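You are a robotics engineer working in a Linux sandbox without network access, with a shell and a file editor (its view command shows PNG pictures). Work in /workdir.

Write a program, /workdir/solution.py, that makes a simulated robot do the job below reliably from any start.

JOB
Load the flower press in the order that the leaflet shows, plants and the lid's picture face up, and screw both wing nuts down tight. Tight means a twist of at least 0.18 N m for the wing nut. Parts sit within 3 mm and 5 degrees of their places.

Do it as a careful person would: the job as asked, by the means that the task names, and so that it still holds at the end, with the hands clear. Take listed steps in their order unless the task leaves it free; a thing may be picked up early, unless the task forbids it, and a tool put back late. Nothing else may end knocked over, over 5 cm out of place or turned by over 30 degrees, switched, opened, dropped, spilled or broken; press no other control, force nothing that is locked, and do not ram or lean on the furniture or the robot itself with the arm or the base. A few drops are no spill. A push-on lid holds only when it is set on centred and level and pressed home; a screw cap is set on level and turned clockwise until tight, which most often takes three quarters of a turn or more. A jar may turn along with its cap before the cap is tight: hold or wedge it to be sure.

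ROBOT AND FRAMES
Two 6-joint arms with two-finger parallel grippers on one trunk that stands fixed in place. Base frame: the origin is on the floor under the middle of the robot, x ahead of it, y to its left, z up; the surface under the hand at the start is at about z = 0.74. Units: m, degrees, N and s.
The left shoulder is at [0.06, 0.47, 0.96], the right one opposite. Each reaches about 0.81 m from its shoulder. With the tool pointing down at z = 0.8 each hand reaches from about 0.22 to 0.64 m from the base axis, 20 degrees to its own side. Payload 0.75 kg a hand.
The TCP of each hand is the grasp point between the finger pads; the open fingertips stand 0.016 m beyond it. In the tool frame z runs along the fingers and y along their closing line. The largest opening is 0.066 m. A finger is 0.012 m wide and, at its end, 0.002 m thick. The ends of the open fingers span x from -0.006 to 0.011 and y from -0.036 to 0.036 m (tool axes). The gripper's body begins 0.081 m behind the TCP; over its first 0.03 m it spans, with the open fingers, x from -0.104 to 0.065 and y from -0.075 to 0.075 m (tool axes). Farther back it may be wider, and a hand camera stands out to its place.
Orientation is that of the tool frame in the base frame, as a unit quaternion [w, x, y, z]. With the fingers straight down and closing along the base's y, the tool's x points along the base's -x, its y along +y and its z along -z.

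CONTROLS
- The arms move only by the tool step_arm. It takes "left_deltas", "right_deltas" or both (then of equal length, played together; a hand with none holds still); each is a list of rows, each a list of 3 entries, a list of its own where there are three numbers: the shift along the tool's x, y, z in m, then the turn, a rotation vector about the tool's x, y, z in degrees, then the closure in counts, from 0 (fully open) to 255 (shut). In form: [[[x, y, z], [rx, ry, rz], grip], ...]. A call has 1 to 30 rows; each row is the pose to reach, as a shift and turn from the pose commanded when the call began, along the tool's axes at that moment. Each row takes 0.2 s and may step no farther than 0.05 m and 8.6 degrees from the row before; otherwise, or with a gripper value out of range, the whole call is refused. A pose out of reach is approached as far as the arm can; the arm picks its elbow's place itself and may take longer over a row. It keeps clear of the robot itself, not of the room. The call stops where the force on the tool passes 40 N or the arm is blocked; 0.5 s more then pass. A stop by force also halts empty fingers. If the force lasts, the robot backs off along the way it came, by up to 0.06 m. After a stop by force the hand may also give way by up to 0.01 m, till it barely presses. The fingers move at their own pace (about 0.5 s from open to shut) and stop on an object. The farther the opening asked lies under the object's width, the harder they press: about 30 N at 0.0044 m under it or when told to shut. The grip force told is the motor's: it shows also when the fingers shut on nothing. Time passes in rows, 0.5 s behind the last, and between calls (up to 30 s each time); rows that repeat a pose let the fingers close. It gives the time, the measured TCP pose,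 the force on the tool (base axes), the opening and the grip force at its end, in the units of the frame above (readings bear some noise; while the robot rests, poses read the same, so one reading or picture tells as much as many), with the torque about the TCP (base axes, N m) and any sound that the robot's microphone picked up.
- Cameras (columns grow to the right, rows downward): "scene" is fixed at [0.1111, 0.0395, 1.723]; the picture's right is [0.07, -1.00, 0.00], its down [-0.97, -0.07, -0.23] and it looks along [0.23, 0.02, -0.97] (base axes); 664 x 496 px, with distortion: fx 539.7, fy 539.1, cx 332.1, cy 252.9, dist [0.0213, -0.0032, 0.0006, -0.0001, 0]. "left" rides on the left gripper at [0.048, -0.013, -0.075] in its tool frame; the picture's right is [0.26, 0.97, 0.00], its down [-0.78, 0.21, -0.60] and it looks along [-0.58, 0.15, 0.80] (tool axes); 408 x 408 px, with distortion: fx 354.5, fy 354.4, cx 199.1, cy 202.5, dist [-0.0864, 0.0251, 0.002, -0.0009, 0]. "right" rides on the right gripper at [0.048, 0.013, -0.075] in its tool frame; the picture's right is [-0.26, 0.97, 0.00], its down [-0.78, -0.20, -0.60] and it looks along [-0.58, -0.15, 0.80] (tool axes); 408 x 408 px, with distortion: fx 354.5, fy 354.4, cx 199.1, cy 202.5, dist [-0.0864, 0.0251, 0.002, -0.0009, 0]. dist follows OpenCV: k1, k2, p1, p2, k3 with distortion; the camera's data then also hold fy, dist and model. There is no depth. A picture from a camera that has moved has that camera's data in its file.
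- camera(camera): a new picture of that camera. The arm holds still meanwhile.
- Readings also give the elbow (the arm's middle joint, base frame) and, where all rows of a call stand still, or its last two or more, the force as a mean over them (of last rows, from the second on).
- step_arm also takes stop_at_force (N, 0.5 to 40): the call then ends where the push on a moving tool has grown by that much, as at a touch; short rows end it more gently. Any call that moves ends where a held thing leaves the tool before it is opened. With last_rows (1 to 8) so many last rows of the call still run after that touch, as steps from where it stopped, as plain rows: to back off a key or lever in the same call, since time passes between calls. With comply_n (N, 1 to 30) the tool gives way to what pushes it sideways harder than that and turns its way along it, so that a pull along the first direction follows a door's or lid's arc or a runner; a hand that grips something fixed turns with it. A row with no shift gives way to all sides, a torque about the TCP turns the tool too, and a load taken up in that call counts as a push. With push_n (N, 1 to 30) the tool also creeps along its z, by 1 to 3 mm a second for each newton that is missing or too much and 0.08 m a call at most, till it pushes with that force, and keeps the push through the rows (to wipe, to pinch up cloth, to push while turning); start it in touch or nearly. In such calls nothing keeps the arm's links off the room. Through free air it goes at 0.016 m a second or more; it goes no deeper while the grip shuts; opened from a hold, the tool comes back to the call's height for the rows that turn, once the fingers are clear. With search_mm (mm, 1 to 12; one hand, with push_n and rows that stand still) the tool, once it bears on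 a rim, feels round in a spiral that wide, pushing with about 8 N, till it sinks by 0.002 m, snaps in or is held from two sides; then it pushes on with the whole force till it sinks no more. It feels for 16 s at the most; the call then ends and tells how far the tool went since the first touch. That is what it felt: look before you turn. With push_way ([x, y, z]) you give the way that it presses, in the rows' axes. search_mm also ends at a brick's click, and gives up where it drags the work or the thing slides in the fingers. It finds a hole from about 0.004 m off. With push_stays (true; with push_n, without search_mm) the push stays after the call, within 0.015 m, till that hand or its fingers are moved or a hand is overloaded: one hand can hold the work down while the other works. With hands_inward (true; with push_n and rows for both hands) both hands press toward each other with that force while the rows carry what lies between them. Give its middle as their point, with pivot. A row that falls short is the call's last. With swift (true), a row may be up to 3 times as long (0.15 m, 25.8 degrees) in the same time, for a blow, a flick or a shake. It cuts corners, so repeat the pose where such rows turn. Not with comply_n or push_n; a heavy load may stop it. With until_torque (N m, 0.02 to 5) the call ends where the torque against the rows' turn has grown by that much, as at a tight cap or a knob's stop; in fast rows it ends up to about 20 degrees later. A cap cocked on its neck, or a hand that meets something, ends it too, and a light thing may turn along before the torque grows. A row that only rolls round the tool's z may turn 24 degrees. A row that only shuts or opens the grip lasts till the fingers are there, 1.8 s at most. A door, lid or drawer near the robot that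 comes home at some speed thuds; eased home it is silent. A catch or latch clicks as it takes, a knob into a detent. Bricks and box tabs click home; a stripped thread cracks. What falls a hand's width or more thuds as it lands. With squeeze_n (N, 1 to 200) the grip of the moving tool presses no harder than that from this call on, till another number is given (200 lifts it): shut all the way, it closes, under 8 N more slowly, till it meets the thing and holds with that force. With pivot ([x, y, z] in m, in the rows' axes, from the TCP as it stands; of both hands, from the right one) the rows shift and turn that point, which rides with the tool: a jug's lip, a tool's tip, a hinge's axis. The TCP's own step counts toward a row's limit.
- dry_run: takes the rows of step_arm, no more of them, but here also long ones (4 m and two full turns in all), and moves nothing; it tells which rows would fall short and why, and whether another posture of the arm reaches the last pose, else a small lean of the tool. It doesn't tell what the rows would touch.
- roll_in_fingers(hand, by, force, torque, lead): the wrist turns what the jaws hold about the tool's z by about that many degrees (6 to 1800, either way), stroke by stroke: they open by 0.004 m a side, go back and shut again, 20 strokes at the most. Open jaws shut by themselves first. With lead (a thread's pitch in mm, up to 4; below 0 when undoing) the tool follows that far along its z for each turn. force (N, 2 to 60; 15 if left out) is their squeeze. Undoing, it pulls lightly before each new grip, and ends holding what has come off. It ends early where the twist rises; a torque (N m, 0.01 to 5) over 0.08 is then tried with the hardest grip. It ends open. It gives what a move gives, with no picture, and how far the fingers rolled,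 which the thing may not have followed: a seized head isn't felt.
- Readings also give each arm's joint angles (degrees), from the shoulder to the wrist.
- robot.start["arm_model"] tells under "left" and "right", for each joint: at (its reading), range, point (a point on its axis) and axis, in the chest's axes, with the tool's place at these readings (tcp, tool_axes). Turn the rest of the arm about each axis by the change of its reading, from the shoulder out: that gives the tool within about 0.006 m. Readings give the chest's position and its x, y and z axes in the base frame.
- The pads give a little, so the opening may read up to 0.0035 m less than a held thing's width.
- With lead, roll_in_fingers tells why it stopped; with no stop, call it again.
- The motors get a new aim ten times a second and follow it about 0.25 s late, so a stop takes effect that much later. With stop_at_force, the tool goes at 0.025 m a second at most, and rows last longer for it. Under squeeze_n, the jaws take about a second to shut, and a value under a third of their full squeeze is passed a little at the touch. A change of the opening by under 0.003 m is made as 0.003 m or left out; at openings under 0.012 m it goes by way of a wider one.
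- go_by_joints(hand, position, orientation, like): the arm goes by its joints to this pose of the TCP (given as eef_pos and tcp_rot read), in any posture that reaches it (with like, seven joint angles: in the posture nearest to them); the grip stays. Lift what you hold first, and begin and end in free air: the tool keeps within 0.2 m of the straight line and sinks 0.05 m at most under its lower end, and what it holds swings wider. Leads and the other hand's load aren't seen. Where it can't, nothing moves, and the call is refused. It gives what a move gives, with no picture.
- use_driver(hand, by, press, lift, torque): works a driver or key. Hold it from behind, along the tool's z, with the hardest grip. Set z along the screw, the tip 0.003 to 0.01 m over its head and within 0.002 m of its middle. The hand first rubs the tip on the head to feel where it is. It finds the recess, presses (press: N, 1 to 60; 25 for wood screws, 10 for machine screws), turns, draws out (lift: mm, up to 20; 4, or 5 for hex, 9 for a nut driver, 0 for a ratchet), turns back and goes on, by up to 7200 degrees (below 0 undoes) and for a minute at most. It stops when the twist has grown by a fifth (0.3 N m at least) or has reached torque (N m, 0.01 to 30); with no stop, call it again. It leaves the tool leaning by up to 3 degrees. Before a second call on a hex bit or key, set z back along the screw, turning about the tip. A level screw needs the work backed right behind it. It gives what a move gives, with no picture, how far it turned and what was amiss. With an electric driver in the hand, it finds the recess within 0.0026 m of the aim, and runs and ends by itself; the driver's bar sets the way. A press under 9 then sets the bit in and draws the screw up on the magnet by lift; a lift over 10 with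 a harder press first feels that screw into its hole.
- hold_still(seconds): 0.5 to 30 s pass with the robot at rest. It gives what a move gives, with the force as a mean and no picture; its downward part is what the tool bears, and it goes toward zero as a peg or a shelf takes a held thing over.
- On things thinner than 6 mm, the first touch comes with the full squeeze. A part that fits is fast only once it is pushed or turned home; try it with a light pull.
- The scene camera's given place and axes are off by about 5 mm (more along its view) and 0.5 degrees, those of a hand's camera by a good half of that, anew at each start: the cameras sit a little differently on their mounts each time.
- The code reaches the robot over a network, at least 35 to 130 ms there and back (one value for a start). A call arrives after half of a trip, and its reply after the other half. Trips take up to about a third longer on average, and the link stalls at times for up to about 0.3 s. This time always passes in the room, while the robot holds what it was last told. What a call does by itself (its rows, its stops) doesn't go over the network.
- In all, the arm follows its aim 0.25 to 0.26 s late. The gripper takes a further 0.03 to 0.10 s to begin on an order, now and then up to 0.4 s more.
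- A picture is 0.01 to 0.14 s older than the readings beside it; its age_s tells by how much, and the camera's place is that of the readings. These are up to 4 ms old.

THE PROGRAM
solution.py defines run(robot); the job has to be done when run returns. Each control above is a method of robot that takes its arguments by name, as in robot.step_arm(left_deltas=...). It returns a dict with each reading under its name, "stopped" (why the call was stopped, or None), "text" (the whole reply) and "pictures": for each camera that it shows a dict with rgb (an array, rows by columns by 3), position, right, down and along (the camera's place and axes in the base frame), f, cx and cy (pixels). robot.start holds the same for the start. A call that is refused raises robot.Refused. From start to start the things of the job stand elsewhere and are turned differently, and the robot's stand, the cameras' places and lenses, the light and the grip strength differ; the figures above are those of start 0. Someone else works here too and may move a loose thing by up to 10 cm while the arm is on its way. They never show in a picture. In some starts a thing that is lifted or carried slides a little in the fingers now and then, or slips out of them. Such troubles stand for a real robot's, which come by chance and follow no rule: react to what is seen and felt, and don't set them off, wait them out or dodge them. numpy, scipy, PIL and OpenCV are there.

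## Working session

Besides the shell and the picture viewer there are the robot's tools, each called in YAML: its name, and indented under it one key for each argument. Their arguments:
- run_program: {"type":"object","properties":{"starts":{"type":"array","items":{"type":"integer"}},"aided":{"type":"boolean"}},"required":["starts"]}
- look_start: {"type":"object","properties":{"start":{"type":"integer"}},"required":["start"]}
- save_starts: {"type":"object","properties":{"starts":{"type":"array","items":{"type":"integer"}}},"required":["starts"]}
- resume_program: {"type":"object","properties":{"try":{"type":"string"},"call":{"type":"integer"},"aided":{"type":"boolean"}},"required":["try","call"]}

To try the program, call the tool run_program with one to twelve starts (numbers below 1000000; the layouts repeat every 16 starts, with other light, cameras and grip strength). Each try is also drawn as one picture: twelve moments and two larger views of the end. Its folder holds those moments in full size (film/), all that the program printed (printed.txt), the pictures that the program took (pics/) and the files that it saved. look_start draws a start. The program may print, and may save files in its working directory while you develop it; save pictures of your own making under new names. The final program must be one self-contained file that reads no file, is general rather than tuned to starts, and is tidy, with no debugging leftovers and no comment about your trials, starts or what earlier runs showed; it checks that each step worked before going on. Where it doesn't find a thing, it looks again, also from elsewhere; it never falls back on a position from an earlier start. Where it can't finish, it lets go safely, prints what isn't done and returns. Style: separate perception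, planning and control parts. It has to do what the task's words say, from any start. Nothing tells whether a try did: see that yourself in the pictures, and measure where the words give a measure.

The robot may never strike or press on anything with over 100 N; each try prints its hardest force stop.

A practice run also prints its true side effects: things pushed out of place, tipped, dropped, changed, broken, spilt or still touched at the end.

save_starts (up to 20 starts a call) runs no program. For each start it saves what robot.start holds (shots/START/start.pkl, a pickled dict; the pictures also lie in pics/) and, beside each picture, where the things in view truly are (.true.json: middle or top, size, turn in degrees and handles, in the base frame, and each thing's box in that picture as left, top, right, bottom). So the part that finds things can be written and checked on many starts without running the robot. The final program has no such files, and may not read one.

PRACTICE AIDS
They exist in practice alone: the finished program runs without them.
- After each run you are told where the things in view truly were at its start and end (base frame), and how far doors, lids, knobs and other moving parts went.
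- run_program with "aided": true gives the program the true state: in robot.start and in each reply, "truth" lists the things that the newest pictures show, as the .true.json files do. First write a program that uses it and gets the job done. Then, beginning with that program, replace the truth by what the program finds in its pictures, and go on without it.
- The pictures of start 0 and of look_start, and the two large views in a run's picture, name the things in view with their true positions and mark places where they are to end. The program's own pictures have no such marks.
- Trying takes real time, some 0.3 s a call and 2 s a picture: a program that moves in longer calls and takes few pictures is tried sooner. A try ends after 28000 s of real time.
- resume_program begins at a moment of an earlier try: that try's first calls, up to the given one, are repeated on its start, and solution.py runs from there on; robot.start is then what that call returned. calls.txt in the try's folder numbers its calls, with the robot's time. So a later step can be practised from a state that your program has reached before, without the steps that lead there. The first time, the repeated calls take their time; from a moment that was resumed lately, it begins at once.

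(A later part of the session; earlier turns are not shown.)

```bash
cd /workdir && ls runs/058_start187 && grep -n -B3 -A3 "thud" runs/058_start187/moves.txt | cut -c1-900 | head -60; tail -25 runs/058_start187/printed.txt | cut -c1-260
```

```text
calls.txt
film
film.png
log.txt
moves.txt
pics
printed.txt
s0024.pkl
s0057.pkl
s0094.pkl
s0130.pkl
s0167.pkl
s0206.pkl
s0254.pkl
s0289.pkl
s0296.pkl
s0306.pkl
s0330.pkl
s0339.pkl
s0367.pkl
s0373.pkl
s0396.pkl
s0403.pkl
s0449.pkl
s0455.pkl
s0492.pkl
s0498.pkl
s0534.pkl
s0540.pkl
s0575.pkl
s0581.pkl
s0615.pkl
s0621.pkl
solution.py
survey0000.pkl
survey0000_views.pkl
survey0232.pkl
survey0232_views.pkl
survey0426.pkl
survey0426_views.pkl
survey0469.pkl
survey0469_views.pkl
survey0511.pkl
survey0511_views.pkl
survey0553.pkl
survey0553_views.pkl
survey0594.pkl
survey0594_views.pkl
v0005_scene.jpg
v0008_left.jpg
v0010_left.jpg
v0012_left.jpg
v0017_right.jpg
v0020_right.jpg
v0022_right.jpg
v0028_left.jpg
v0029_scene.jpg
v0031_left.jpg
v0034_left.jpg
v0036_left.jpg
v0038_left.jpg
v0042_left.jpg
v0043_right.jpg
v0048_left.jpg
v0049_right.jpg
v0051_left.jpg
v0052_right.jpg
v0056_right.jpg
v0057_left.jpg
v0062_left.jpg
v0063_scene.jpg
v0065_left.jpg
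v0071_left.jpg
v0073_left.jpg
v0075_left.jpg
v0079_left.jpg
v0080_right.jpg
v0085_left.jpg
v0086_right.jpg
v0088_left.jpg
v0089_right.jpg
v0093_right.jpg
v0094_left.jpg
v0099_left.jpg
v0100_scene.jpg
v0102_left.jpg
v0105_left.jpg
v0107_left.jpg
v0109_left.jpg
v0113_left.jpg
v0114_right.jpg
v0121_left.jpg
v0122_right.jpg
v0124_left.jpg
v0125_right.jpg
v0129_right.jpg
v0130_left.jpg
v0135_left.jpg
v0136_scene.jpg
v0138_left.jpg
v0144_left.jpg
v0146_left.jpg
v0148_left.jpg
v0152_left.jpg
v0153_right.jpg
v0158_left.jpg
v0159_right.jpg
v0161_left.jpg
v0162_right.jpg
v0166_right.jpg
v0167_left.jpg
v0172_left.jpg
v0173_scene.jpg
v0175_left.jpg
v0180_left.jpg
v0182_left.jpg
v0184_left.jpg
v0188_left.jpg
v0189_right.jpg
v0197_left.jpg
v0198_right.jpg
v0200_left.jpg
v0201_right.jpg
v0205_right.jpg
v0206_left.jpg
v0212_right.jpg
v0213_scene.jpg
v0215_right.jpg
v0221_right.jpg
v0223_right.jpg
v0225_right.jpg
v0236_scene.jpg
v0239_left.jpg
v0241_left.jpg
v0243_left.jpg
v0248_right.jpg
v0250_right.jpg
v0252_right.jpg
v0258_left.jpg
v0259_scene.jpg
v0261_left.jpg
v0267_left.jpg
v0269_left.jpg
v0271_left.jpg
v0275_left.jpg
v0276_right.jpg
v0280_left.jpg
v0281_right.jpg
v0283_left.jpg
v0284_right.jpg
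v0288_right.jpg
v0289_left.jpg
v0293_right.jpg
v0295_right.jpg
v0296_right.jpg
v0302_left.jpg
v0305_left.jpg
v0306_left.jpg
v0312_right.jpg
v0313_scene.jpg
v0315_right.jpg
v0318_right.jpg
v0320_right.jpg
v0322_right.jpg
v0325_right.jpg
v0335_left.jpg
v0338_left.jpg
v0339_left.jpg
v0342_left.jpg
v0343_scene.jpg
v0345_left.jpg
v0351_left.jpg
v0353_left.jpg
v0355_left.jpg
v0359_left.jpg
v0370_left.jpg
v0372_left.jpg
v0373_left.jpg
v0377_left.jpg
v0378_scene.jpg
v0380_left.jpg
v0384_left.jpg
v0386_left.jpg
v0388_left.jpg
v0391_left.jpg
v0399_left.jpg
v0402_left.jpg
v0403_left.jpg
v0406_left.jpg
v0407_scene.jpg
v0409_left.jpg
v0415_left.jpg
v0417_left.jpg
v0419_left.jpg
v0430_scene.jpg
v0433_left.jpg
v0435_left.jpg
v0437_left.jpg
v0442_right.jpg
v0445_right.jpg
v0447_right.jpg
v0452_left.jpg
v0454_left.jpg
v0455_left.jpg
v0460_right.jpg
v0463_right.jpg
v0473_scene.jpg
v0476_left.jpg
v0478_left.jpg
v0480_left.jpg
v0485_right.jpg
v0488_right.jpg
v0490_right.jpg
v0495_left.jpg
v0497_left.jpg
v0498_left.jpg
v0503_right.jpg
v0505_right.jpg
v0515_scene.jpg
v0518_left.jpg
v0520_left.jpg
v0522_left.jpg
v0527_right.jpg
v0530_right.jpg
v0532_right.jpg
v0537_left.jpg
v0539_left.jpg
v0540_left.jpg
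v0545_right.jpg
v0547_right.jpg
v0557_scene.jpg
v0560_left.jpg
v0562_left.jpg
v0564_left.jpg
v0569_right.jpg
v0571_right.jpg
v0573_right.jpg
v0578_left.jpg
v0580_left.jpg
v0581_left.jpg
v0586_right.jpg
v0588_right.jpg
v0598_scene.jpg
v0601_left.jpg
v0603_left.jpg
v0605_left.jpg
v0609_right.jpg
v0611_right.jpg
v0613_right.jpg
v0618_left.jpg
v0620_left.jpg
v0621_left.jpg
v0626_right.jpg
v0628_right.jpg
270-414 l n2 q [ 48.3  32.8 117.6 100.4  22.7  49.3] cmd-q [-0.4 -0.2  0.1 -0.7 -0.1  0.8] F [0.6, -1.2, 6.3] gap 50.0 
271-416 l n3 q [ 48.1  32.8 117.5  99.5  22.6  50.4] cmd-q [-0.2 -0.1  0.2  0.2  0.  -0.4] F [1.1, -0.2, 7.8] gap 38.9 
272-418 l n7 q [ 48.3  25.3 118.4  82.4  22.9  69. ] cmd-q [-0.1 -1.6 -0.4 -0.4  0.   0.4] F [2.6, -1.7, -1.3] gap 38.9 
273:420 l n24 q [ 51.1  13.4 126.2  -2.4  33.6 107.5] cmd-q [  0.7  -1.8   0.9 -13.7   1.3   3.9] F [-0.7, 0.0, 0.7] gap 0.0 heard: thud stopped in row 23 (left hand): the held thing left the tool; the commanded pose is now the measured one
274-421 l n3 q [ 51.1  13.4 126.2  -2.3  33.6 107.5] cmd-q [ 0.  -0.7 -0.4 -0.1 -0.   0. ] F [-0.2, 0.0, 0.5] gap 0.0 
275-422 l n8 q [ 51.3   5.9 123.9  -1.6  43.2 106.6] cmd-q [ 0.1 -1.1 -1.2  0.7  0.2 -1. ] F [-0.1, -0.3, -1.1] gap 0.0 
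276-423 l n3 q [ 51.3   5.9 123.6  -1.2  43.2 106. ] cmd-q [ 0.1 -1.1 -0.9  0.3  0.2 -0.4] F [-0.4, -0.9, -0.4] gap 65.9 
Trying again, as the right arm was stopped in row 22 (right hand): the held thing left the tool; the commanded pose is now the measured one
Trying again, as the left arm was stopped in row 23 (left hand): the held thing left the tool; the commanded pose is now the measured one
Trying again, as a nut is not where it was
Trying again, as a nut is not where it was
Trying again, as a nut is not where it was
Trying again, as a nut is not where it was
Trying again, as a nut is not where it was
Not done: tighten the left wing nut; tighten the right wing nut; put the press back in its place; check that the wing nuts hold.
calls 637 robot s 1519 real s 1823 cpu 299
```

```bash
cd /workdir && cat /tmp/t.py; sed s/054_/058_/ /tmp/t.py > /tmp/t58.py; OMP_NUM_THREADS=1 python3 /tmp/t58.py 2>&1 | tail -40
```

```text
import re,glob,sys
for d in sorted(glob.glob('/workdir/runs/054_start*')):
    L=open(d+'/log.txt').read().split('\n');tot={0:0,1:0};last={};out={0:[],1:[]};bolt=None;first={};back={0:[],1:[]};newstroke=False
    for l in L:
        m=re.search(r'SCREW_DOWN (\d)',l)
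        if m: bolt=int(m.group(1))
        m=re.search(r'START_NUT.* (\d) (left|right)',l)
        if m: b=int(m.group(1));tot[b]=0;last.pop(b,None);first.pop(b,None)
        if 'STROKE' in l: newstroke=True
        if bolt is not None and ' twist ' in l:
            m=re.search(r'nut%d z(\d+) rel (\d+)'%bolt,l)
            if m:
                z,r=int(m.group(1)),int(m.group(2))
                if bolt in last:
                    dd=(last[bolt]-r+150)%360-150 if newstroke else (last[bolt]-r+60)%360-60
                    tot[bolt]+=dd
                    if newstroke and dd<-5: back[bolt].append((tot[bolt]-dd,-dd))
                else: first[bolt]=(z,r)
                last[bolt]=r;newstroke=False
        if 'TIGHTEN' in l: out[bolt].append(tot[bolt])
    print(d[-12:],*['| n%d first %s snug at %s end %d back %s'%(b,first.get(b),out[b][:2],tot[b],back[b][:3]) for b in (0,1)])
058_start184 | n0 first (801, 236) snug at [1899, 1873] end 1907 back [(1863, 28), (1908, 35)] | n1 first (801, 225) snug at [1863] end 1902 back []
058_start185 | n0 first (801, 56) snug at [1842] end 1893 back [(1857, 15)] | n1 first (801, 45) snug at [1861] end 1900 back []
058_start186 | n0 first (801, 56) snug at [1865, 1890] end 1902 back [(1902, 12)] | n1 first (801, 215) snug at [1858] end 1895 back []
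058_start187 | n0 first None snug at [] end 0 back [] | n1 first None snug at [] end 0 back []
058_start188 | n0 first (801, 56) snug at [1843, 1887] end 1898 back [(1861, 18), (1898, 11)] | n1 first (801, 45) snug at [1863] end 1899 back []
058_start189 | n0 first (801, 55) snug at [1840] end 1892 back [(1858, 18)] | n1 first (801, 44) snug at [1864] end 1901 back []
058_start190 | n0 first (801, 65) snug at [1858] end 1901 back [(1867, 9)] | n1 first (801, 225) snug at [1682, 1859] end 1899 back []
058_start191 | n0 first (801, 246) snug at [1857, 1851] end 1896 back [(1896, 108)] | n1 first (801, 281) snug at [2094] end 2128 back []
058_start192 | n0 first (801, 235) snug at [1861] end 1902 back [(1867, 6)] | n1 first (801, 45) snug at [1865] end 1904 back []
058_start193 | n0 first (801, 68) snug at [1855] end 1904 back [(1871, 16)] | n1 first (801, 56) snug at [1872] end 1905 back []
058_start194 | n0 first (801, 56) snug at [1857, 1874] end 1892 back [(1892, 18)] | n1 first (801, 45) snug at [1860] end 1898 back []
058_start195 | n0 first (801, 234) snug at [1839, 1835] end 1895 back [(1861, 22), (1894, 122)] | n1 first (801, 44) snug at [1862] end 1899 back []
```

```bash
cd /workdir && cat src/90_job.py
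```

```text
# ======================================================================================================
# The job
# ======================================================================================================

PITCH = 0.001
SNUG = 0.15  # the twist beyond that of free running, in N m, at which a nut has come down
TIGHT = 0.20  # and that which it is seen to bear at least; the job asks for 0.18
HOLD_DOWN, HOLD_FAST = 12, 24  # the push on the lid, in N, that keeps the press from turning along at these twists
TIP_DRAG = 0.007  # the twist that the fingertips take on the lid, for each N of that push
FIRST_TURN = 225 * DEG  # in which the thread takes
STROKE = 165 * DEG  # a stroke is at least that long, and ends with the wrist within these winds:
STROKE_ENDS = (-150 * DEG, -90 * DEG)
AWKWARD = 4.5  # the cost of a grip from which on a hand-over by way of a lay-by is considered
STEEP = 30 * DEG  # a plate that leans more than this may be taken by its upper edge
PATIENCE = 6  # so many mishaps are borne without any progress, and four times as many in all


class Job(Worker):
    """Loads the press and closes it, one checked step at a time."""

    def __init__(self, robot):
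        super().__init__(robot)
        self.examined, self.checked, self.idle_twists = set(), False, [0.05]
        self.slide_misses = [np.zeros(2)]

    def left_to_do(self):
        """What is not done yet, in the leaflet's order."""
        scene = self.scene
        steps = ["put on the %s" % kind for kind in LEAFLET_ORDER[len(scene.stack):]]
        steps += ["tighten the %s wing nut" % SIDES[bolt] for bolt in (0, 1) if not self.is_tight(bolt)]
        steps += ["put the press back in its place"] * bool(scene.board and not self.press_in_place())
        return steps + ["check that the wing nuts hold"] * (not self.checked)

    def is_tight(self, bolt):
        return bool(self.scene.tight) and self.scene.nut_on(bolt) in self.scene.tight

    def press_in_place(self):
        """Whether the press stands at its place on the board. Each slide that has missed it widens the leeway."""
        off, leeway = inverse(self.scene.kit()) @ self.scene.base.pose(), 1 + 0.25 * len(self.slide_misses)
        return np.linalg.norm(off[:2, 3]) < leeway * 1.1 * MM and abs(heading(off)) < leeway * DEG

    def work(self):
        """Go on until all is done. After a mishap: let go, look around afresh, and carry on from there."""
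        mishaps = []
        while len(mishaps) < 4 * PATIENCE and mishaps[-PATIENCE:] != [self.left_to_do()] * PATIENCE:
            try:
                self.examined.clear()
                self.survey(scatter=0.04 * bool(mishaps))
                for _ in range(40):
                    if not self.left_to_do():
                        return
                    self.step()
                raise Trouble("the work does not get on")
            except Exception as trouble:  # whatever has gone wrong, the hands have to let go safely
                print("Trying again, as", trouble)
                mishaps.append(self.left_to_do())
                self.recover()

    def step(self):
        if len(self.scene.stack) < len(LEAFLET_ORDER):
            self.step_plates()
        elif len(self.scene.tight) < 2:
            self.step_nuts()
        elif not self.press_in_place():
            self.return_press()
        else:
            self.check_nuts()

    # ---------------------------------------------------------------------------------------------- plates

    def step_plates(self):
        """Load the next plate, or clear the way for it, or move it to where it is easier to load from."""
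        scene, kind = self.scene, LEAFLET_ORDER[len(self.scene.stack)]
        on_press = intruders(scene, BASE, scene.top().pose())
        if on_press and on_press[-1].kind == kind and scene.seat(on_press[-1]):
            return None
        plates = [plate for plate in on_press or scene.loose(kind) if plate.kind == kind]
        free = [plate for plate in plates if not intruders(scene, plate.shape, plate.pose())]
        grips = {plate: plan_load(scene, plate) for plate in free}
        costs = {plate: grip.cost if grip else UNLOADABLE for plate, grip in grips.items()}
        plate = min(free, key=costs.get, default=None)
        if plate and costs[plate] > AWKWARD and self.put_aside(plate, costs[plate]):
            return self.survey()
        if plate and grips[plate]:
            return self.load(grips[plate], plate)
        in_the_way = [thing for plate in plates for thing in intruders(scene, plate.shape, plate.pose(), 0.015)]
        askew = [plate for plate in scene.loose(*PLATES) if not on_rest(scene, plate)]
        for thing in on_press + in_the_way + sorted(askew, key=lambda plate: -plate.pose()[2, 3]):
            if self.put_aside(thing):
                return self.survey()
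        raise Trouble("the %s is %s" % (kind, "out of reach" if plates else "not to be seen"))

    def put_aside(self, thing, limit=np.inf):
        """Move a thing to a free place. Tells whether there is a way to do so that costs less than a limit."""
        if thing.kind == "nut":
            self.examine(thing)
            return self.move_nut(thing, SIDES[0])
        if intruders(self.scene, thing.shape, thing.pose()):
            return False
        grip = plan_put_aside(self.scene, thing)
        pinch = not grip and abs(thing.pose()[2, 1]) > np.sin(STEEP) and plan_lay_flat(self.scene, thing)
        if pinch:
            self.lay_flat(thing, pinch)
        elif grip and grip.cost < limit:
            self.take(thing, grip)
            self.set_down(thing, grip)
        else:
            return False
        return True

    def load(self, grip, plate):
        """Thread a plate onto the bolts and leave it on the stack."""
        scene, arm, cameras = self.scene, self.arms[grip.side], [OTHER[grip.side], grip.side]
        seat, fall = inverse(scene.base.pose()) @ grip.goal, BOLT_Z - BASE_Z - scene.stack_height()
        self.take(plate, grip)
        depth = self.thread(plate, grip, raised(seat, fall))
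        room_for_fingers = max(-apply(grip.tool, FINGERTIP)[2] - plate.shape.thickness + 0.003, 0.002)
        arm.slide(min(room_for_fingers - fall + depth, 0) * UP, 0.003)
        self.let_go(grip)
        plate.put(scene.base.pose() @ seat, SEATED, scene.base)
        arm.rise()
        self.watch(cameras, {plate: STILL, scene.base: NUDGE})
        if not scene.seat(plate):
            raise Trouble("the %s does not lie flat on the stack" % plate.kind)

    # ------------------------------------------------------------------------------------------------ nuts

    def step_nuts(self):
        """Stand the loose nuts up; then put them on, one by one; then tighten them."""
        scene, side = self.scene, turning_side(self.scene)
        for nut in scene.loose("nut"):
            if nut not in self.examined:
                self.examined.add(nut)
                return self.examine(nut)
        bare = [bolt for bolt in (0, 1) if not scene.nut_on(bolt)]
        if len(scene.loose("nut")) < len(bare):
            raise Trouble("a wing nut is not to be seen")
        for nut in scene.loose("nut"):
            if not plan_nut_pick(scene, nut, side):
                if not self.move_nut(nut, side):
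                    raise Trouble("a wing nut is out of reach")
                return None
        bolts = bare or [bolt for bolt in (0, 1) if not self.is_tight(bolt)]
        bolt = min(bolts, key=self.strayed)
        if self.strayed(bolt):
            return self.slide_press(plan_turning_place(scene, bolt))
        if bolt in bare:
            self.start_nut(scene.loose("nut")[0], bolt, side)
        return self.screw_down(bolt, side, 1.6 * MM if bolt in bare else -np.inf)

    def strayed(self, bolt):
        """Whether the press stands badly for work on a bolt: out of reach, askew, or close to the rests."""
        scene = self.scene
        now, planned = scene.base.pose(), scene.kit() @ plan_turning_place(scene, bolt)
        on_board = inverse(scene.kit()) @ now
        return (out_of_bounds(scene, bolt, now) > max(out_of_bounds(scene, bolt, planned) + 0.008, 0.003)
                or abs(heading(on_board)) > 12 * DEG or abs(on_board[1, 3]) > LANE + 0.008)

    def move_nut(self, nut, turner):
        """One pick and place toward having a nut upright for the hand that is to turn it. Tells if there is one."""
        grip = plan_nut_move(self.scene, nut, turner)
        if grip:
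            self.take(nut, grip)
            room = Room(self.scene, grip.side, other_arm=False)
            goals = upright_goals(room, turner, 28) if slant(grip.goal) < 45 * DEG else [(0, grip.goal)]
            goals = [(cost + fall / MM, raised(goal, fall)) for cost, goal in goals for fall in (0, 1.5 * MM, 4 * MM)]
            grip = next(set_downs(room, [Grip(grip.side, inverse(nut.local()), None, grip.width)], goals), None)
            if not grip:
                raise Trouble("a wing nut has turned in the fingers")
            self.set_down(nut, grip)
            self.examined.discard(nut)
        return bool(grip)

    def start_nut(self, nut, bolt, side):
        """Put a nut on its bolt, and turn it under a light push until the thread has taken."""
        scene, arm, grip = self.scene, self.arms[side], plan_nut_pick(self.scene, nut, side)
        self.take(nut, grip)
        self.lower_onto_bolts(nut, grip, plan_nut_start(scene, nut, bolt, side), np.zeros((1, 3)), 0.002)
        self.park(OTHER[side])
        arm.swing(raised(turned(arm.hand.pose(), FIRST_TURN), -PITCH / 2), 4 * DEG, sink=0.004)
        self.check_hold(grip)
        pose = nut.pose()
        self.let_go(grip)
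        scene.drag_press(nut, bolt, pose)

    def grip_hub(self, nut, bolt, side):
        """Set the fingertips on the lid, with the wrist wound back, and shut them on the hub of a nut."""
        scene, arm, grip = self.scene, self.arms[side], plan_wound_grip(self.scene, nut, side)
        if np.linalg.norm(apply(arm.hand.pose(), FINGERTIP) - nut.pose()[:3, 3]) > 0.015:
            self.reach_for(nut, grip)
        else:
            lead = plan_lead(scene, bolt, side)
            arm.swing(lead @ nut.pose() @ grip.tool, 7 * DEG)
            scene.follow_nut(nut, bolt, self.rig.view(side))
            error = twist_to(lead @ nut.pose() @ grip.tool, arm.hand.pose())
            if np.linalg.norm(error[:2]) > 1.5 * MM or abs(error[5]) > 6 * DEG:
                arm.settle(lead @ nut.pose() @ grip.tool, 1.5 * MM)
        arm.set_gap(grip.width + 0.006)
        arm.press_down(HOLD_DOWN)
        self.clasp(grip, SQUEEZE["hardest"])
        return grip

    def screw_down(self, bolt, side, play):
        """Turn a nut down stroke by stroke, until it is tight or has only some play left under it."""
        scene, arm, nut = self.scene, self.arms[side], self.scene.nut_on(bolt)
        for _ in range(18):
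            grip = self.grip_hub(nut, bolt, side)
            wind, tight = arm.wind(), self.stroke(arm)
            self.check_hold(grip)
            pose = arm.hand.pose() @ inverse(grip.tool)
            pose[2, 3] = nut.pose()[2, 3] - PITCH * (wind - arm.wind()) / (2 * np.pi)
            scene.drag_press(nut, bolt, pose)
            self.let_go(grip, 0.006)
            arm.move(raised(arm.hand.pose(), 0.005), 0.003)
            arm.set_gap(WINGS_WIDTH + 0.016)
            if tight or scene.play_under(nut) < play:
                break
        else:
            raise Trouble("the nut does not get tight")
        arm.rise()
        arm.set_gap(OPEN_GAP)
        self.review_press(side)
        scene.mount(nut, bolt, pose)
        if tight:
            scene.tight[nut] = heading(nut.local())

    def stroke(self, arm):
        """Turn the held nut by one stroke of the wrist. Tells whether it has got tight."""
        end = np.clip(arm.wind() - STROKE, *STROKE_ENDS)
        while self.run_down(arm, end):
            if self.tighten(arm):
                return True
        arm.relax()
        return False

    def resistance(self, arm):
        """The twist that the held nut bears: what is read, less the drag of the wrist and of the fingertips."""
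        return arm.twist() - TIP_DRAG * arm.push() - np.median(self.idle_twists)

    def run_down(self, arm, end):
        """Turn the held nut until the wrist is at the end of its stroke. Tells whether it has resisted before."""
        try:
            while self.resistance(arm) < SNUG:
                if arm.wind() < end + 4 * DEG:
                    self.idle_twists.append(arm.twist() - TIP_DRAG * arm.push())
                    return False
                arm.bear_on(HOLD_DOWN, min(arm.wind() - end, 65 * DEG), until_torque=SNUG)
        except Stopped:
            pass
        return True

    def tighten(self, arm):
        """Turn the held nut by small steps, pushing ever harder. Tells whether it has got tight or runs on freely."""
        arm.press_down(HOLD_FAST)
        twists = [0.0]
        while min(twists[-2:]) < TIGHT and (len(twists) < 5 or max(twists[-2:]) > SNUG / 2):
            if len(twists) > 12:
                raise Trouble("the press turns along with the nut")
            arm.bear_on(HOLD_FAST + 0.6 * len(twists), np.clip(4 * (1.3 - twists[-1] / TIGHT), 0.5, 4) * DEG)
            twists.append(self.resistance(arm))
        arm.relax()
        return min(twists[-2:]) >= TIGHT

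    def check_nuts(self):
        """Look whether both nuts are down on the lid, and have not turned back since they were tightened."""
        scene = self.scene
        for nut in list(scene.tight):
            was = scene.tight.pop(nut)
            self.examine(nut)
            if nut.holder is not scene.base or scene.play_under(nut) > 3 * MM:
                raise Trouble("a wing nut binds before it is down")
            if abs(wrapped(heading(nut.local()) - was, np.pi)) < 14 * DEG:
                scene.tight[nut] = was
        self.checked = len(scene.tight) == 2

    def slide_press(self, place):
        """Take the press by its lid and slide it toward a place in the kit's frame, straightening it first."""
        scene, lid = self.scene, self.scene.stack[-1]
        grip = plan_slide(scene, scene.kit() @ place)
        if not grip:
            raise Trouble("the press is out of reach")
        arm = self.arms[grip.side]
        self.reach_for(lid, grip)
        self.clasp(grip, SQUEEZE["lid"])
        x, y = apply(inverse(scene.kit()), scene.base.pose()[:3, 3])[:2]
        straight, end = scene.kit() @ shift(x, np.clip(y, -LANE, LANE)), grip.goal @ inverse(lid.local())
        tool = inverse(scene.base.pose()) @ arm.hand.pose()
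        for pose in (straight, end):
            arm.move(raised(pose @ tool, MM), 0.005)
            scene.move_press(arm.hand.pose() @ inverse(tool), 3)
        arm.settle(end @ tool, 0.8 * MM)
        scene.move_press(arm.hand.pose() @ inverse(tool), 2)
        self.let_go(grip)
        arm.rise()
        self.review_press(grip.side)

    def return_press(self):
        """Slide the press back to its place, aiming past it by what earlier slides have missed."""
        aim = -np.mean(self.slide_misses, 0)
        self.slide_press(shift(*aim))
        miss = (inverse(self.scene.kit()) @ self.scene.base.pose())[:2, 3] - aim
        self.slide_misses.append(np.clip(miss, -0.004, 0.004))
        self.checked = False


def run(robot):
    job = Job(robot)
    job.work()
    do_what_can_be_done(*[functools.partial(job.park, side) for side in SIDES])
    left = job.left_to_do()
    print("Not done: %s." % "; ".join(left) if left else "The press is loaded and both wing nuts are tight.")
```

```bash
cd /workdir && for s in 191 195; do echo == $s; grep -n -E "TIGHTEN|SCREW_DOWN|START_NUT|CHECK|Trying" runs/058_start$s/log.txt | cut -c1-200; done; tail -60 runs/058_start195/log.txt | cut -c1-220
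```

```text
== 191
242: 287  611  PRINT Trying again, as the left arm was stopped in row 6 (left hand): the held thing left the tool; the commanded pose is now the measured one
375: 478 1068  PRINT Trying again, as the left arm was stopped in row 13 (left hand): the held thing left the tool; the commanded pose is now the measured one
421: 552 1253  START_NUT nut@[422 295 746] t0 0 left
443: 587 1329  SCREW_DOWN 0 left 0.0016
509: 682 1524  START_NUT nut@[466 411 746] t0 1 left
531: 709 1583  PRINT Trying again, as the left arm was stopped in row 4 (left hand): the held thing left the tool; the commanded pose is now the measured one
557: 757 1733  SCREW_DOWN 0 left -inf
647: 873 1980      TIGHTEN 
672: 912 2040  SCREW_DOWN 1 left -inf
829:1142 2511      TIGHTEN 
853:1177 2566  CHECK_NUTS
866:1187 2585  SCREW_DOWN 0 left -inf
879:1205 2629      TIGHTEN 
905:1245 2690  CHECK_NUTS
== 195
320: 377  763  PRINT Trying again, as a wing nut has turned in the fingers
386: 487 1036  START_NUT nut@[383 320 746] t0 0 left
414: 523 1107  SCREW_DOWN 0 left 0.0016
492: 635 1328  START_NUT nut@[334 197 746] t0 1 left
518: 670 1406  SCREW_DOWN 1 left 0.0016
569: 738 1553  SCREW_DOWN 0 left -inf
645: 838 1758      TIGHTEN 
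659: 854 1779  SCREW_DOWN 1 left -inf
746: 980 2017      TIGHTEN 
771:1016 2072  CHECK_NUTS
784:1026 2090  SCREW_DOWN 0 left -inf
797:1043 2126      TIGHTEN 
821:1077 2172  CHECK_NUTS
1021 2080    => nut@[464 194 786] t1
1021 2080      vs nut[0 1 0] y-0 t1/0
1021 2080    EXAMINE nut@[465  42 787] t0
1023 2086      pic left 0.99 470 | base 70/70 lid 142/146 nut 28/28
1025 2090      pic left 0.88 237 | base 22/41 lid 56/64
1026 2090      pic left 0.77 284 | base 32/41 lid 51/64 nut 44/102
1026 2090    => nut@[465  42 787] t0
1026 2090      vs nut[1 0 1] y1 t0/0
1026 2090  SCREW_DOWN 0 left -inf
1031 2103    pic left 0.76 192 | base 20/34 lid 43/71 nut 78/93
1031 2103    pic scene 0.98 775 | base 70/70 lid 136/137 nut 95/109
1031 2103      vs base[0 0 0] y0 t0/0
1033 2106    pic left 0.82 179 | base 18/31 lid 43/55 nut 82/91
1033 2106      vs base[0 0 0] y0 t0/0
1037 2110    pic left 0.84 154 | base 31/31 lid 31/31 nut 63/92
1039 2112      bear 12 z786.1 [0.2, -0.7, 1.1] base [454 109 769] y-90 | nut0 z796 rel 262 | nut1 z796 rel 307 | board [404 109] y-90
1040 2113      bear 12 z785.9 [0.6, 0.4, 9.4] base [454 109 769] y-90 | nut0 z796 rel 262 | nut1 z796 rel 307 | board [404 109] y-90
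1041 2115    STROKE 
1041 2115      twist 0.02 wind 1 gap 13.9 z786.0 [0.4, -0.4, 8.7] base [455 111 769] y-90 | nut0 z796 rel 262 | nut1 z796 rel 307 | board [404 109] y-90
1042 2122      twist 0.08 wind -63 gap 13.9 z785.9 [2.1, -0.8, 11.0] base [455 111 769] y-91 | nut0 z796 rel 199 | nut1 z796 rel 308 | board [404 109] y-90
1043 2126      TEXT stopped in row 19 (left hand): the torque grew by the amount asked; the commanded pose is now the measured one
1043 2126      TIGHTEN 
1044 2127          bear 24 z785.6 [-0.7, 0.8, 11.6] base [452 111 769] y-92 | nut0 z796 rel 140 | nut1 z796 rel 308 | board [404 109] y-90
1045 2128          bear 24 z785.7 [0.7, -0.3, 15.1] base [452 111 769] y-92 | nut0 z795 rel 140 | nut1 z796 rel 308 | board [404 109] y-90
1046 2130          bear 24 z785.7 [-0.3, -0.7, 17.7] base [452 111 769] y-92 | nut0 z795 rel 140 | nut1 z796 rel 308 | board [404 109] y-90
1047 2131          bear 24 z785.7 [-0.1, 0.5, 21.0] base [452 111 769] y-92 | nut0 z795 rel 140 | nut1 z796 rel 308 | board [404 109] y-90
1048 2132        twist 0.44 wind -129 gap 14.2 z785.6 [0.3, -1.2, 23.8] base [452 111 769] y-92 | nut0 z795 rel 140 | nut1 z796 rel 308 | board [404 109] y-90
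1049 2133        twist 0.45 wind -129 gap 14.2 z785.5 [1.2, -2.1, 23.7] base [452 111 769] y-92 | nut0 z795 rel 139 | nut1 z796 rel 307 | board [404 109] y-90
1050 2134      -> True
1050 2134    -> True
1058 2147    pic scene 0.98 339 | 
1058 2147    pic left 0.99 137 | 
1058 2147    FIND_PRESS 
1058 2147    -> True
1058 2147  SLIDE_PRESS [-0.  -0.1  0. ]
1062 2154    pic left 0.76 226 | lid 63/95 nut 59/99
1062 2154    pic scene 0.99 620 | base 48/48 lid 68/68 nut 84/87
1062 2154      vs base[0 0 0] y0 t0/0
1064 2155    pic left 0.81 242 | lid 75/99 nut 67/97
1064 2155      vs base[0 0 0] y0 t0/0
1067 2159    pic left 0.76 231 | lid 70/109 nut 66/97
1077 2172    pic scene 0.98 351 | 
1077 2172    pic left 0.99 144 | 
1077 2172    FIND_PRESS 
1077 2172    -> True
1077 2172  CHECK_NUTS
1077 2172    EXAMINE nut@[463  42 787] t0
1079 2175      pic left 0.95 375 | base 40/40 lid 120/123 nut 32/47
1083 2189      pic left 0.86 209 | lid 51/75
1084 2189      pic left 0.80 262 | lid 43/76 nut 60/82
1084 2189    => nut@[462  42 785] t0
1084 2189      vs nut[ 0 -1 -1] y1 t0/0
1084 2189    EXAMINE nut@[463 195 786] t0
1086 2196      pic left 0.84 435 | base 42/66 lid 123/149 nut 52/78
1088 2200      pic left 0.85 234 | base 44/60 lid 99/123
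1089 2200      pic left 0.82 303 | base 44/60 lid 80/122 nut 88/96
1089 2200    => nut@[463 195 786] t1
1089 2200      vs nut[-1  0  0] y1 t1/0
1091 2209  PRINT The press is loaded and both wing nuts are tight.
1091 2209  PRINT calls 1091 robot s 2209 real s 3953 cpu 253
```

```bash
cd /workdir && awk 'NR>=640 && NR<=785' runs/058_start195/log.txt | grep -E "nut0 z|TIGHTEN|SLIDE|CHECK|SCREW" | sed -E 's/base \[[^|]*\|//' | cut -c1-170 | awk 'NR<22 || NR%4==0'
```

```text
 835 1750      bear 12 z785.6 [-1.2, 0.4, 7.5]  nut0 z796 rel 195 | nut1 z799 rel 338 | board [406 107] y-90
 836 1751      bear 12 z785.6 [-1.7, 0.9, 9.9]  nut0 z796 rel 195 | nut1 z799 rel 338 | board [406 107] y-90
 837 1752      twist 0.00 wind 108 gap 14.2 z785.7 [-2.1, 0.4, 10.9]  nut0 z796 rel 195 | nut1 z799 rel 337 | board [406 107] y-90
 838 1758      TIGHTEN 
 839 1760          bear 24 z785.7 [1.4, -0.5, 10.2]  nut0 z796 rel 139 | nut1 z799 rel 337 | board [406 107] y-90
 840 1761          bear 24 z785.7 [-0.2, -0.3, 12.1]  nut0 z796 rel 139 | nut1 z799 rel 337 | board [406 107] y-90
 841 1762          bear 24 z785.7 [0.7, 0.2, 18.9]  nut0 z795 rel 139 | nut1 z799 rel 337 | board [406 107] y-90
 842 1763          bear 24 z785.7 [0.4, 0.0, 21.1]  nut0 z795 rel 139 | nut1 z799 rel 337 | board [406 107] y-90
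 843 1765        twist 0.32 wind 48 gap 14.2 z785.7 [1.8, -1.0, 23.4]  nut0 z795 rel 139 | nut1 z799 rel 337 | board [406 107] y-90
 844 1766        twist 0.47 wind 44 gap 14.9 z785.7 [-0.7, -0.7, 23.5]  nut0 z795 rel 140 | nut1 z799 rel 338 | board [406 107] y-90
 845 1767        twist 0.51 wind 44 gap 14.9 z785.7 [-0.8, -0.4, 24.5]  nut0 z795 rel 140 | nut1 z799 rel 338 | board [406 107] y-90
 854 1779  SCREW_DOWN 1 left -inf
 868 1797      bear 12 z787.6 [1.1, -0.5, 0.1]  nut0 z796 rel 161 | nut1 z799 rel 338 | board [406 107] y-90
 869 1798      bear 12 z786.4 [2.0, -1.2, 4.3]  nut0 z796 rel 161 | nut1 z799 rel 338 | board [406 107] y-90
 870 1799      bear 12 z786.3 [0.8, -1.1, 5.9]  nut0 z796 rel 161 | nut1 z799 rel 338 | board [406 107] y-90
 871 1800      bear 12 z786.0 [1.0, -1.6, 10.1]  nut0 z796 rel 161 | nut1 z799 rel 338 | board [406 107] y-90
 872 1801      twist 0.05 wind 86 gap 14.2 z785.9 [0.9, -1.0, 11.5]  nut0 z796 rel 161 | nut1 z799 rel 338 | board [404 109] y-90
 873 1807      twist 0.08 wind 22 gap 14.2 z785.8 [1.7, -0.8, 12.1]  nut0 z796 rel 161 | nut1 z798 rel 274 | board [404 109] y-90
 874 1811      twist 0.10 wind -42 gap 14.2 z785.7 [3.2, -2.0, 13.2]  nut0 z796 rel 161 | nut1 z798 rel 210 | board [404 109] y-90
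 875 1815      twist 0.10 wind -90 gap 14.2 z785.6 [2.6, -1.8, 11.7]  nut0 z796 rel 161 | nut1 z798 rel 161 | board [404 109] y-90
 888 1833      bear 12 z786.0 [1.0, -0.2, 6.9]  nut0 z796 rel 219 | nut1 z798 rel 162 | board [404 109] y-90
 891 1842      twist 0.15 wind 25 gap 14.2 z786.0 [-0.2, -0.6, 9.5]  nut0 z796 rel 218 | nut1 z798 rel 97 | board [404 109] y-90
 906 1868      bear 12 z786.4 [0.3, 0.4, 6.7]  nut0 z796 rel 241 | nut1 z798 rel 342 | board [404 109] y-90
 910 1881      twist 0.13 wind -38 gap 14.2 z785.5 [-2.5, 2.3, 10.8]  nut0 z796 rel 241 | nut1 z797 rel 213 | board [404 109] y-90
 925 1904      bear 12 z786.2 [2.9, -1.0, 8.1]  nut0 z796 rel 257 | nut1 z797 rel 161 | board [404 109] y-90
 929 1920      twist 0.15 wind -90 gap 13.9 z785.4 [-1.6, 0.5, 13.5]  nut0 z796 rel 257 | nut1 z797 rel 341 | board [404 109] y-90
 945 1943      bear 12 z786.2 [0.3, 1.0, 8.6]  nut0 z796 rel 260 | nut1 z797 rel 341 | board [404 109] y-90
 949 1957      twist 0.13 wind -90 gap 14.2 z785.5 [2.1, -0.9, 14.8]  nut0 z796 rel 260 | nut1 z796 rel 161 | board [404 109] y-90
 962 1977      bear 12 z786.1 [-0.4, -0.4, 9.5]  nut0 z796 rel 261 | nut1 z796 rel 165 | board [404 109] y-90
 966 1992      twist 0.07 wind -90 gap 14.2 z785.7 [-1.2, -1.0, 9.3]  nut0 z796 rel 261 | nut1 z796 rel 342 | board [404 109] y-90
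 979 2012      twist -0.05 wind 91 gap 14.2 z786.2 [1.1, -1.7, 8.6]  nut0 z796 rel 261 | nut1 z796 rel 342 | board [404 109] y-90
 983 2020          bear 24 z785.9 [-0.5, 0.2, 18.5]  nut0 z796 rel 260 | nut1 z795 rel 307 | board [404 109] y-90
 987 2025        twist 0.44 wind 45 gap 14.5 z785.8 [1.3, -1.7, 26.2]  nut0 z796 rel 260 | nut1 z795 rel 305 | board [404 109] y-90
```

```bash
cd /workdir && awk 'NR>=644 && NR<=866' runs/058_start191/log.txt | grep -E "nut0 z|TIGHTEN|SLIDE|CHECK|SCREW" | sed -E 's/base \[[^|]*\|//' | cut -c1-170 | awk 'NR<16 || NR%6==0'
```

```text
 872 1975      twist -0.01 wind 92 gap 13.9 z785.0 [0.6, 0.2, 10.4]  nut1 z801 rel 281 | nut0 z796 rel 189 | board [500 208] y-89
 873 1980      TIGHTEN 
 874 1982          bear 24 z785.4 [1.7, -0.7, 11.0]  nut1 z801 rel 281 | nut0 z796 rel 150 | board [500 208] y-89
 875 1983          bear 24 z785.4 [1.6, -0.4, 15.6]  nut1 z801 rel 281 | nut0 z795 rel 150 | board [500 208] y-89
 876 1984          bear 24 z785.4 [1.4, 0.1, 16.5]  nut1 z801 rel 281 | nut0 z795 rel 150 | board [500 208] y-89
 877 1985          bear 24 z785.3 [1.6, 0.2, 18.5]  nut1 z801 rel 281 | nut0 z795 rel 150 | board [500 208] y-89
 878 1986          bear 24 z785.3 [0.5, 0.0, 21.5]  nut1 z801 rel 281 | nut0 z795 rel 150 | board [500 208] y-89
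 879 1988        twist 0.59 wind 49 gap 13.9 z785.2 [2.0, -0.2, 23.5]  nut1 z801 rel 281 | nut0 z795 rel 150 | board [500 208] y-89
 880 1989        twist 0.57 wind 49 gap 14.0 z785.1 [1.4, -0.4, 26.4]  nut1 z801 rel 281 | nut0 z795 rel 150 | board [500 208] y-89
 889 2002  SLIDE_PRESS [-20. -30.   0.]
 912 2040  SCREW_DOWN 1 left -inf
 924 2059      bear 12 z786.5 [-0.9, 1.0, 5.9]  nut1 z801 rel 281 | nut0 z796 rel 152 | board [500 208] y-89
 925 2061      bear 12 z786.1 [1.2, -0.5, 9.3]  nut1 z801 rel 281 | nut0 z796 rel 152 | board [500 208] y-89
 926 2062      twist 0.01 wind 22 gap 13.9 z786.0 [1.4, -0.8, 12.4]  nut1 z801 rel 281 | nut0 z796 rel 152 | board [500 208] y-89
 927 2068      twist 0.09 wind -42 gap 13.9 z785.6 [3.7, -2.2, 10.9]  nut1 z801 rel 217 | nut0 z796 rel 152 | board [500 208] y-89
 940 2094      bear 12 z789.4 [2.6, -1.7, 0.1]  nut1 z801 rel 115 | nut0 z796 rel 151 | board [500 208] y-89
 946 2110      twist 0.11 wind -93 gap 13.9 z785.6 [2.6, -1.7, 13.7]  nut1 z801 rel 347 | nut0 z796 rel 151 | board [500 208] y-89
 961 2144      twist 0.11 wind -78 gap 13.9 z785.7 [-2.9, -0.2, 8.9]  nut1 z800 rel 182 | nut0 z796 rel 151 | board [500 208] y-89
 979 2173      twist 0.02 wind 65 gap 13.9 z785.7 [1.6, -0.1, 10.5]  nut1 z800 rel 146 | nut0 z796 rel 152 | board [500 208] y-89
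 997 2210      twist -0.02 wind 81 gap 13.9 z786.0 [-0.6, -0.4, 5.8]  nut1 z800 rel 342 | nut0 z796 rel 153 | board [500 208] y-89
1015 2246      bear 12 z785.7 [-0.9, 2.2, 10.1]  nut1 z799 rel 171 | nut0 z796 rel 152 | board [500 208] y-89
1033 2282      bear 12 z785.8 [1.1, -0.4, 7.0]  nut1 z799 rel 351 | nut0 z796 rel 153 | board [500 208] y-89
1051 2319      bear 12 z788.6 [1.1, -0.7, -1.1]  nut1 z798 rel 171 | nut0 z796 rel 188 | board [500 208] y-89
1057 2334      twist 0.11 wind -38 gap 13.9 z785.5 [0.4, -1.6, 13.5]  nut1 z798 rel 43 | nut0 z796 rel 197 | board [500 208] y-89
1075 2363      twist 0.02 wind 91 gap 13.9 z785.5 [-0.9, 0.4, 11.5]  nut1 z798 rel 350 | nut0 z796 rel 244 | board [500 208] y-89
1089 2395      bear 12 z785.5 [2.9, -3.0, 9.6]  nut1 z797 rel 167 | nut0 z796 rel 251 | board [500 208] y-89
1104 2429      bear 12 z785.7 [-0.7, -0.4, 7.1]  nut1 z797 rel 347 | nut0 z796 rel 257 | board [500 208] y-89
1122 2467      bear 12 z785.9 [0.2, 0.3, 5.6]  nut1 z796 rel 167 | nut0 z796 rel 258 | board [500 208] y-89
1138 2502      bear 12 z786.2 [-1.6, 1.2, 0.7]  nut1 z796 rel 346 | nut0 z796 rel 258 | board [500 208] y-89
1144 2513          bear 24 z785.3 [0.1, -1.0, 15.0]  nut1 z795 rel 314 | nut0 z796 rel 259 | board [500 208] y-89
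1177 2566  CHECK_NUTS
```

```bash
cd /workdir && export OMP_NUM_THREADS=1 && cat dev/env.py | head -40; sed -n '/^ *3[6-9][0-9] /,/^ *43[0-9] /p' runs/058_start187/log.txt | grep -v "pic " | cut -c1-200 | head -70; sed -n 264,275p runs/058_start187/moves.txt | cut -c1-160
```

```text
import glob,pickle,sys,time,os
import numpy as np
for f in sorted(glob.glob('/workdir/src/*.py')): exec(compile(open(f).read(),f,'exec'))
np.set_printoptions(precision=2,suppress=True,linewidth=220)
KIND={'corrugated card':'card','pansy blotter':'pansy','fern blotter':'fern','flower press lid':'lid'}
def things_of(t): return t['things'] if isinstance(t,dict) else t
def data(s): return pickle.load(open(glob.glob(f'/workdir/runs/011_start{s}/data.pkl')[0],'rb'))
STARTS=[0,1,2,4,5,6,8,9,13,14,15,40]
def draw(view,fit=None,sc=2,box=None):
    im=cv2.resize((255*(view.image[:,:,::-1]/255)**.75).astype(np.uint8),None,fx=sc,fy=sc,interpolation=cv2.INTER_CUBIC)
    for e in (fit.edges if fit else []):
        if not len(e.points): continue
        u=view.project(apply(e.thing.pose(),e.points));ok=e.found&(abs(e.misses(view.camera.pose(),e.thing.pose()))<1)
        for q,o in zip(u,ok): cv2.circle(im,tuple(np.round(((q+.5)*sc-.5)*16).astype(int)),14,(255,255,0) if o else (255,0,255),-1,cv2.LINE_AA,4)
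    return im
def sheet(ims,cols,out='/workdir/view/m.png'):
    H=max(i.shape[0] for i in ims);W=max(i.shape[1] for i in ims);M=np.zeros(((len(ims)+cols-1)//cols*H,cols*W,3),np.uint8)
    for k,i in enumerate(ims): M[k//cols*H:k//cols*H+i.shape[0],k%cols*W:k%cols*W+i.shape[1]]=i
    cv2.imwrite(out,M)
def md(t): return t/spread(1,1)
class _U(pickle.Unpickler):
    def persistent_load(self,k): return eval(k,globals())
def load(p): return _U(open(p,'rb')).load()
 367  790  EXAMINE nut@[411 259 747] t7
 373  804  => nut@[412 258 746] t0
 373  804    vs nut[-2  0  0] y1 t0/0
 373  804  MOVE_NUT nut@[481 283 757] t114 left
 373  804    TAKE nut@[481 283 757] t114 grip(left w40 lean102 x-0 c1.0)->[288  48 754] t90 lean12
 378  833        vs nut[-1  1  0] y-0 t115/118
 380  835        vs nut[-1  1  0] y-0 t115/118
 388  844        vs nut[-2  1  0] y-1 t115/117
 388  844    SET_DOWN nut@[479 283 802] t115 grip(left w40 lean103 x0 c0.1)->[288  48 754] t90 lean13
 391  852        vs nut[ 0 -1  1] y-0 t90/92
 396  860  EXAMINE nut@[288  48 754] t90
 403  878  => nut@[291  49 752] t91
 403  878    vs nut[-1  0 -1] y0 t91/96
 403  878  MOVE_NUT nut@[291  49 752] t91 left
 403  878    TAKE nut@[291  49 752] t91 grip(left w40 lean55 x-0 c4.4)->[366 198 747] t7 lean48
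 407  890        vs nut[ 0 -1 -1] y1 t92/96
 409  892        vs nut[ 0 -1 -1] y1 t93/96
 419  903        vs nut[0 0 1] y1 t94/96
 419  903    SET_DOWN nut@[290  50 799] t94 grip(left w40 lean57 x-1 c2.4)->[366 198 747] t7 lean50
 420  911      TEXT heard: thud stopped in row 23 (left hand): the held thing left the tool; the commanded pose is now the measured one
 420  911      !! the left arm was stopped in row 23 (left hand): the held thing left the tool; the commanded pose is now the measured one
 420  911    !! the left arm was stopped in row 23 (left hand): the held thing left the tool; the commanded pose is now the measured one
 420  911  PRINT Trying again, as the left arm was stopped in row 23 (left hand): the held thing left the tool; the commanded pose is now the measured one
 420  911  RECOVER
 426  921  SURVEY
405 l n3 q [ 49.   25.3 117.7  77.6  22.2  73. ] cmd-q [ 0.  -1.6 -0.6 -0.9  0.1  1.2] F [1.5, -1.4, -2.1] gap 50.0 
408 l n5 q [ 49.   29.6 117.9  90.9  21.6  59.3] cmd-q [-0.6 -0.4 -0.7 -0.5  0.1  0.2] F [-0.9, 0.0, 0.9] gap 50.0 
410 l n5 q [ 48.5  32.2 117.9  99.5  22.7  49.9] cmd-q [-0.6 -0.4 -0.9 -0.7  0.1  0.7] F [-1.0, 0.4, 1.3] gap 50.0 
411 l n3 q [ 48.4  32.9 117.4  99.6  22.6  49.7] cmd-q [-0.5 -0.3 -0.8  0.7 -0.3 -0.6] F [-1.8, 0.7, 4.5] gap 49.7 
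412 l n2 q [ 48.4  33.  117.6 101.8  22.5  47.6] cmd-q [ 0.  -0.3  0.  -0.5 -0.3  0.5] F [0.2, -1.5, 4.3] gap 50.0 
413 l n2 q [ 48.4  32.9 117.6 101.7  22.5  47.6] cmd-q [-0.3 -0.8  0.1 -1.4 -0.2  1.7] F [1.8, -2.2, 4.7] gap 50.0 
414 l n2 q [ 48.3  32.8 117.6 100.4  22.7  49.3] cmd-q [-0.4 -0.2  0.1 -0.7 -0.1  0.8] F [0.6, -1.2, 6.3] gap 50.0 
416 l n3 q [ 48.1  32.8 117.5  99.5  22.6  50.4] cmd-q [-0.2 -0.1  0.2  0.2  0.  -0.4] F [1.1, -0.2, 7.8] gap 38.9 
418 l n7 q [ 48.3  25.3 118.4  82.4  22.9  69. ] cmd-q [-0.1 -1.6 -0.4 -0.4  0.   0.4] F [2.6, -1.7, -1.3] gap 38.9 
420 l n24 q [ 51.1  13.4 126.2  -2.4  33.6 107.5] cmd-q [  0.7  -1.8   0.9 -13.7   1.3   3.9] F [-0.7, 0.0, 0.7] gap 0.0 heard: thud stopped in row 23 (left han
421 l n3 q [ 51.1  13.4 126.2  -2.3  33.6 107.5] cmd-q [ 0.  -0.7 -0.4 -0.1 -0.   0. ] F [-0.2, 0.0, 0.5] gap 0.0 
422 l n8 q [ 51.3   5.9 123.9  -1.6  43.2 106.6] cmd-q [ 0.1 -1.1 -1.2  0.7  0.2 -1. ] F [-0.1, -0.3, -1.1] gap 0.0 
```

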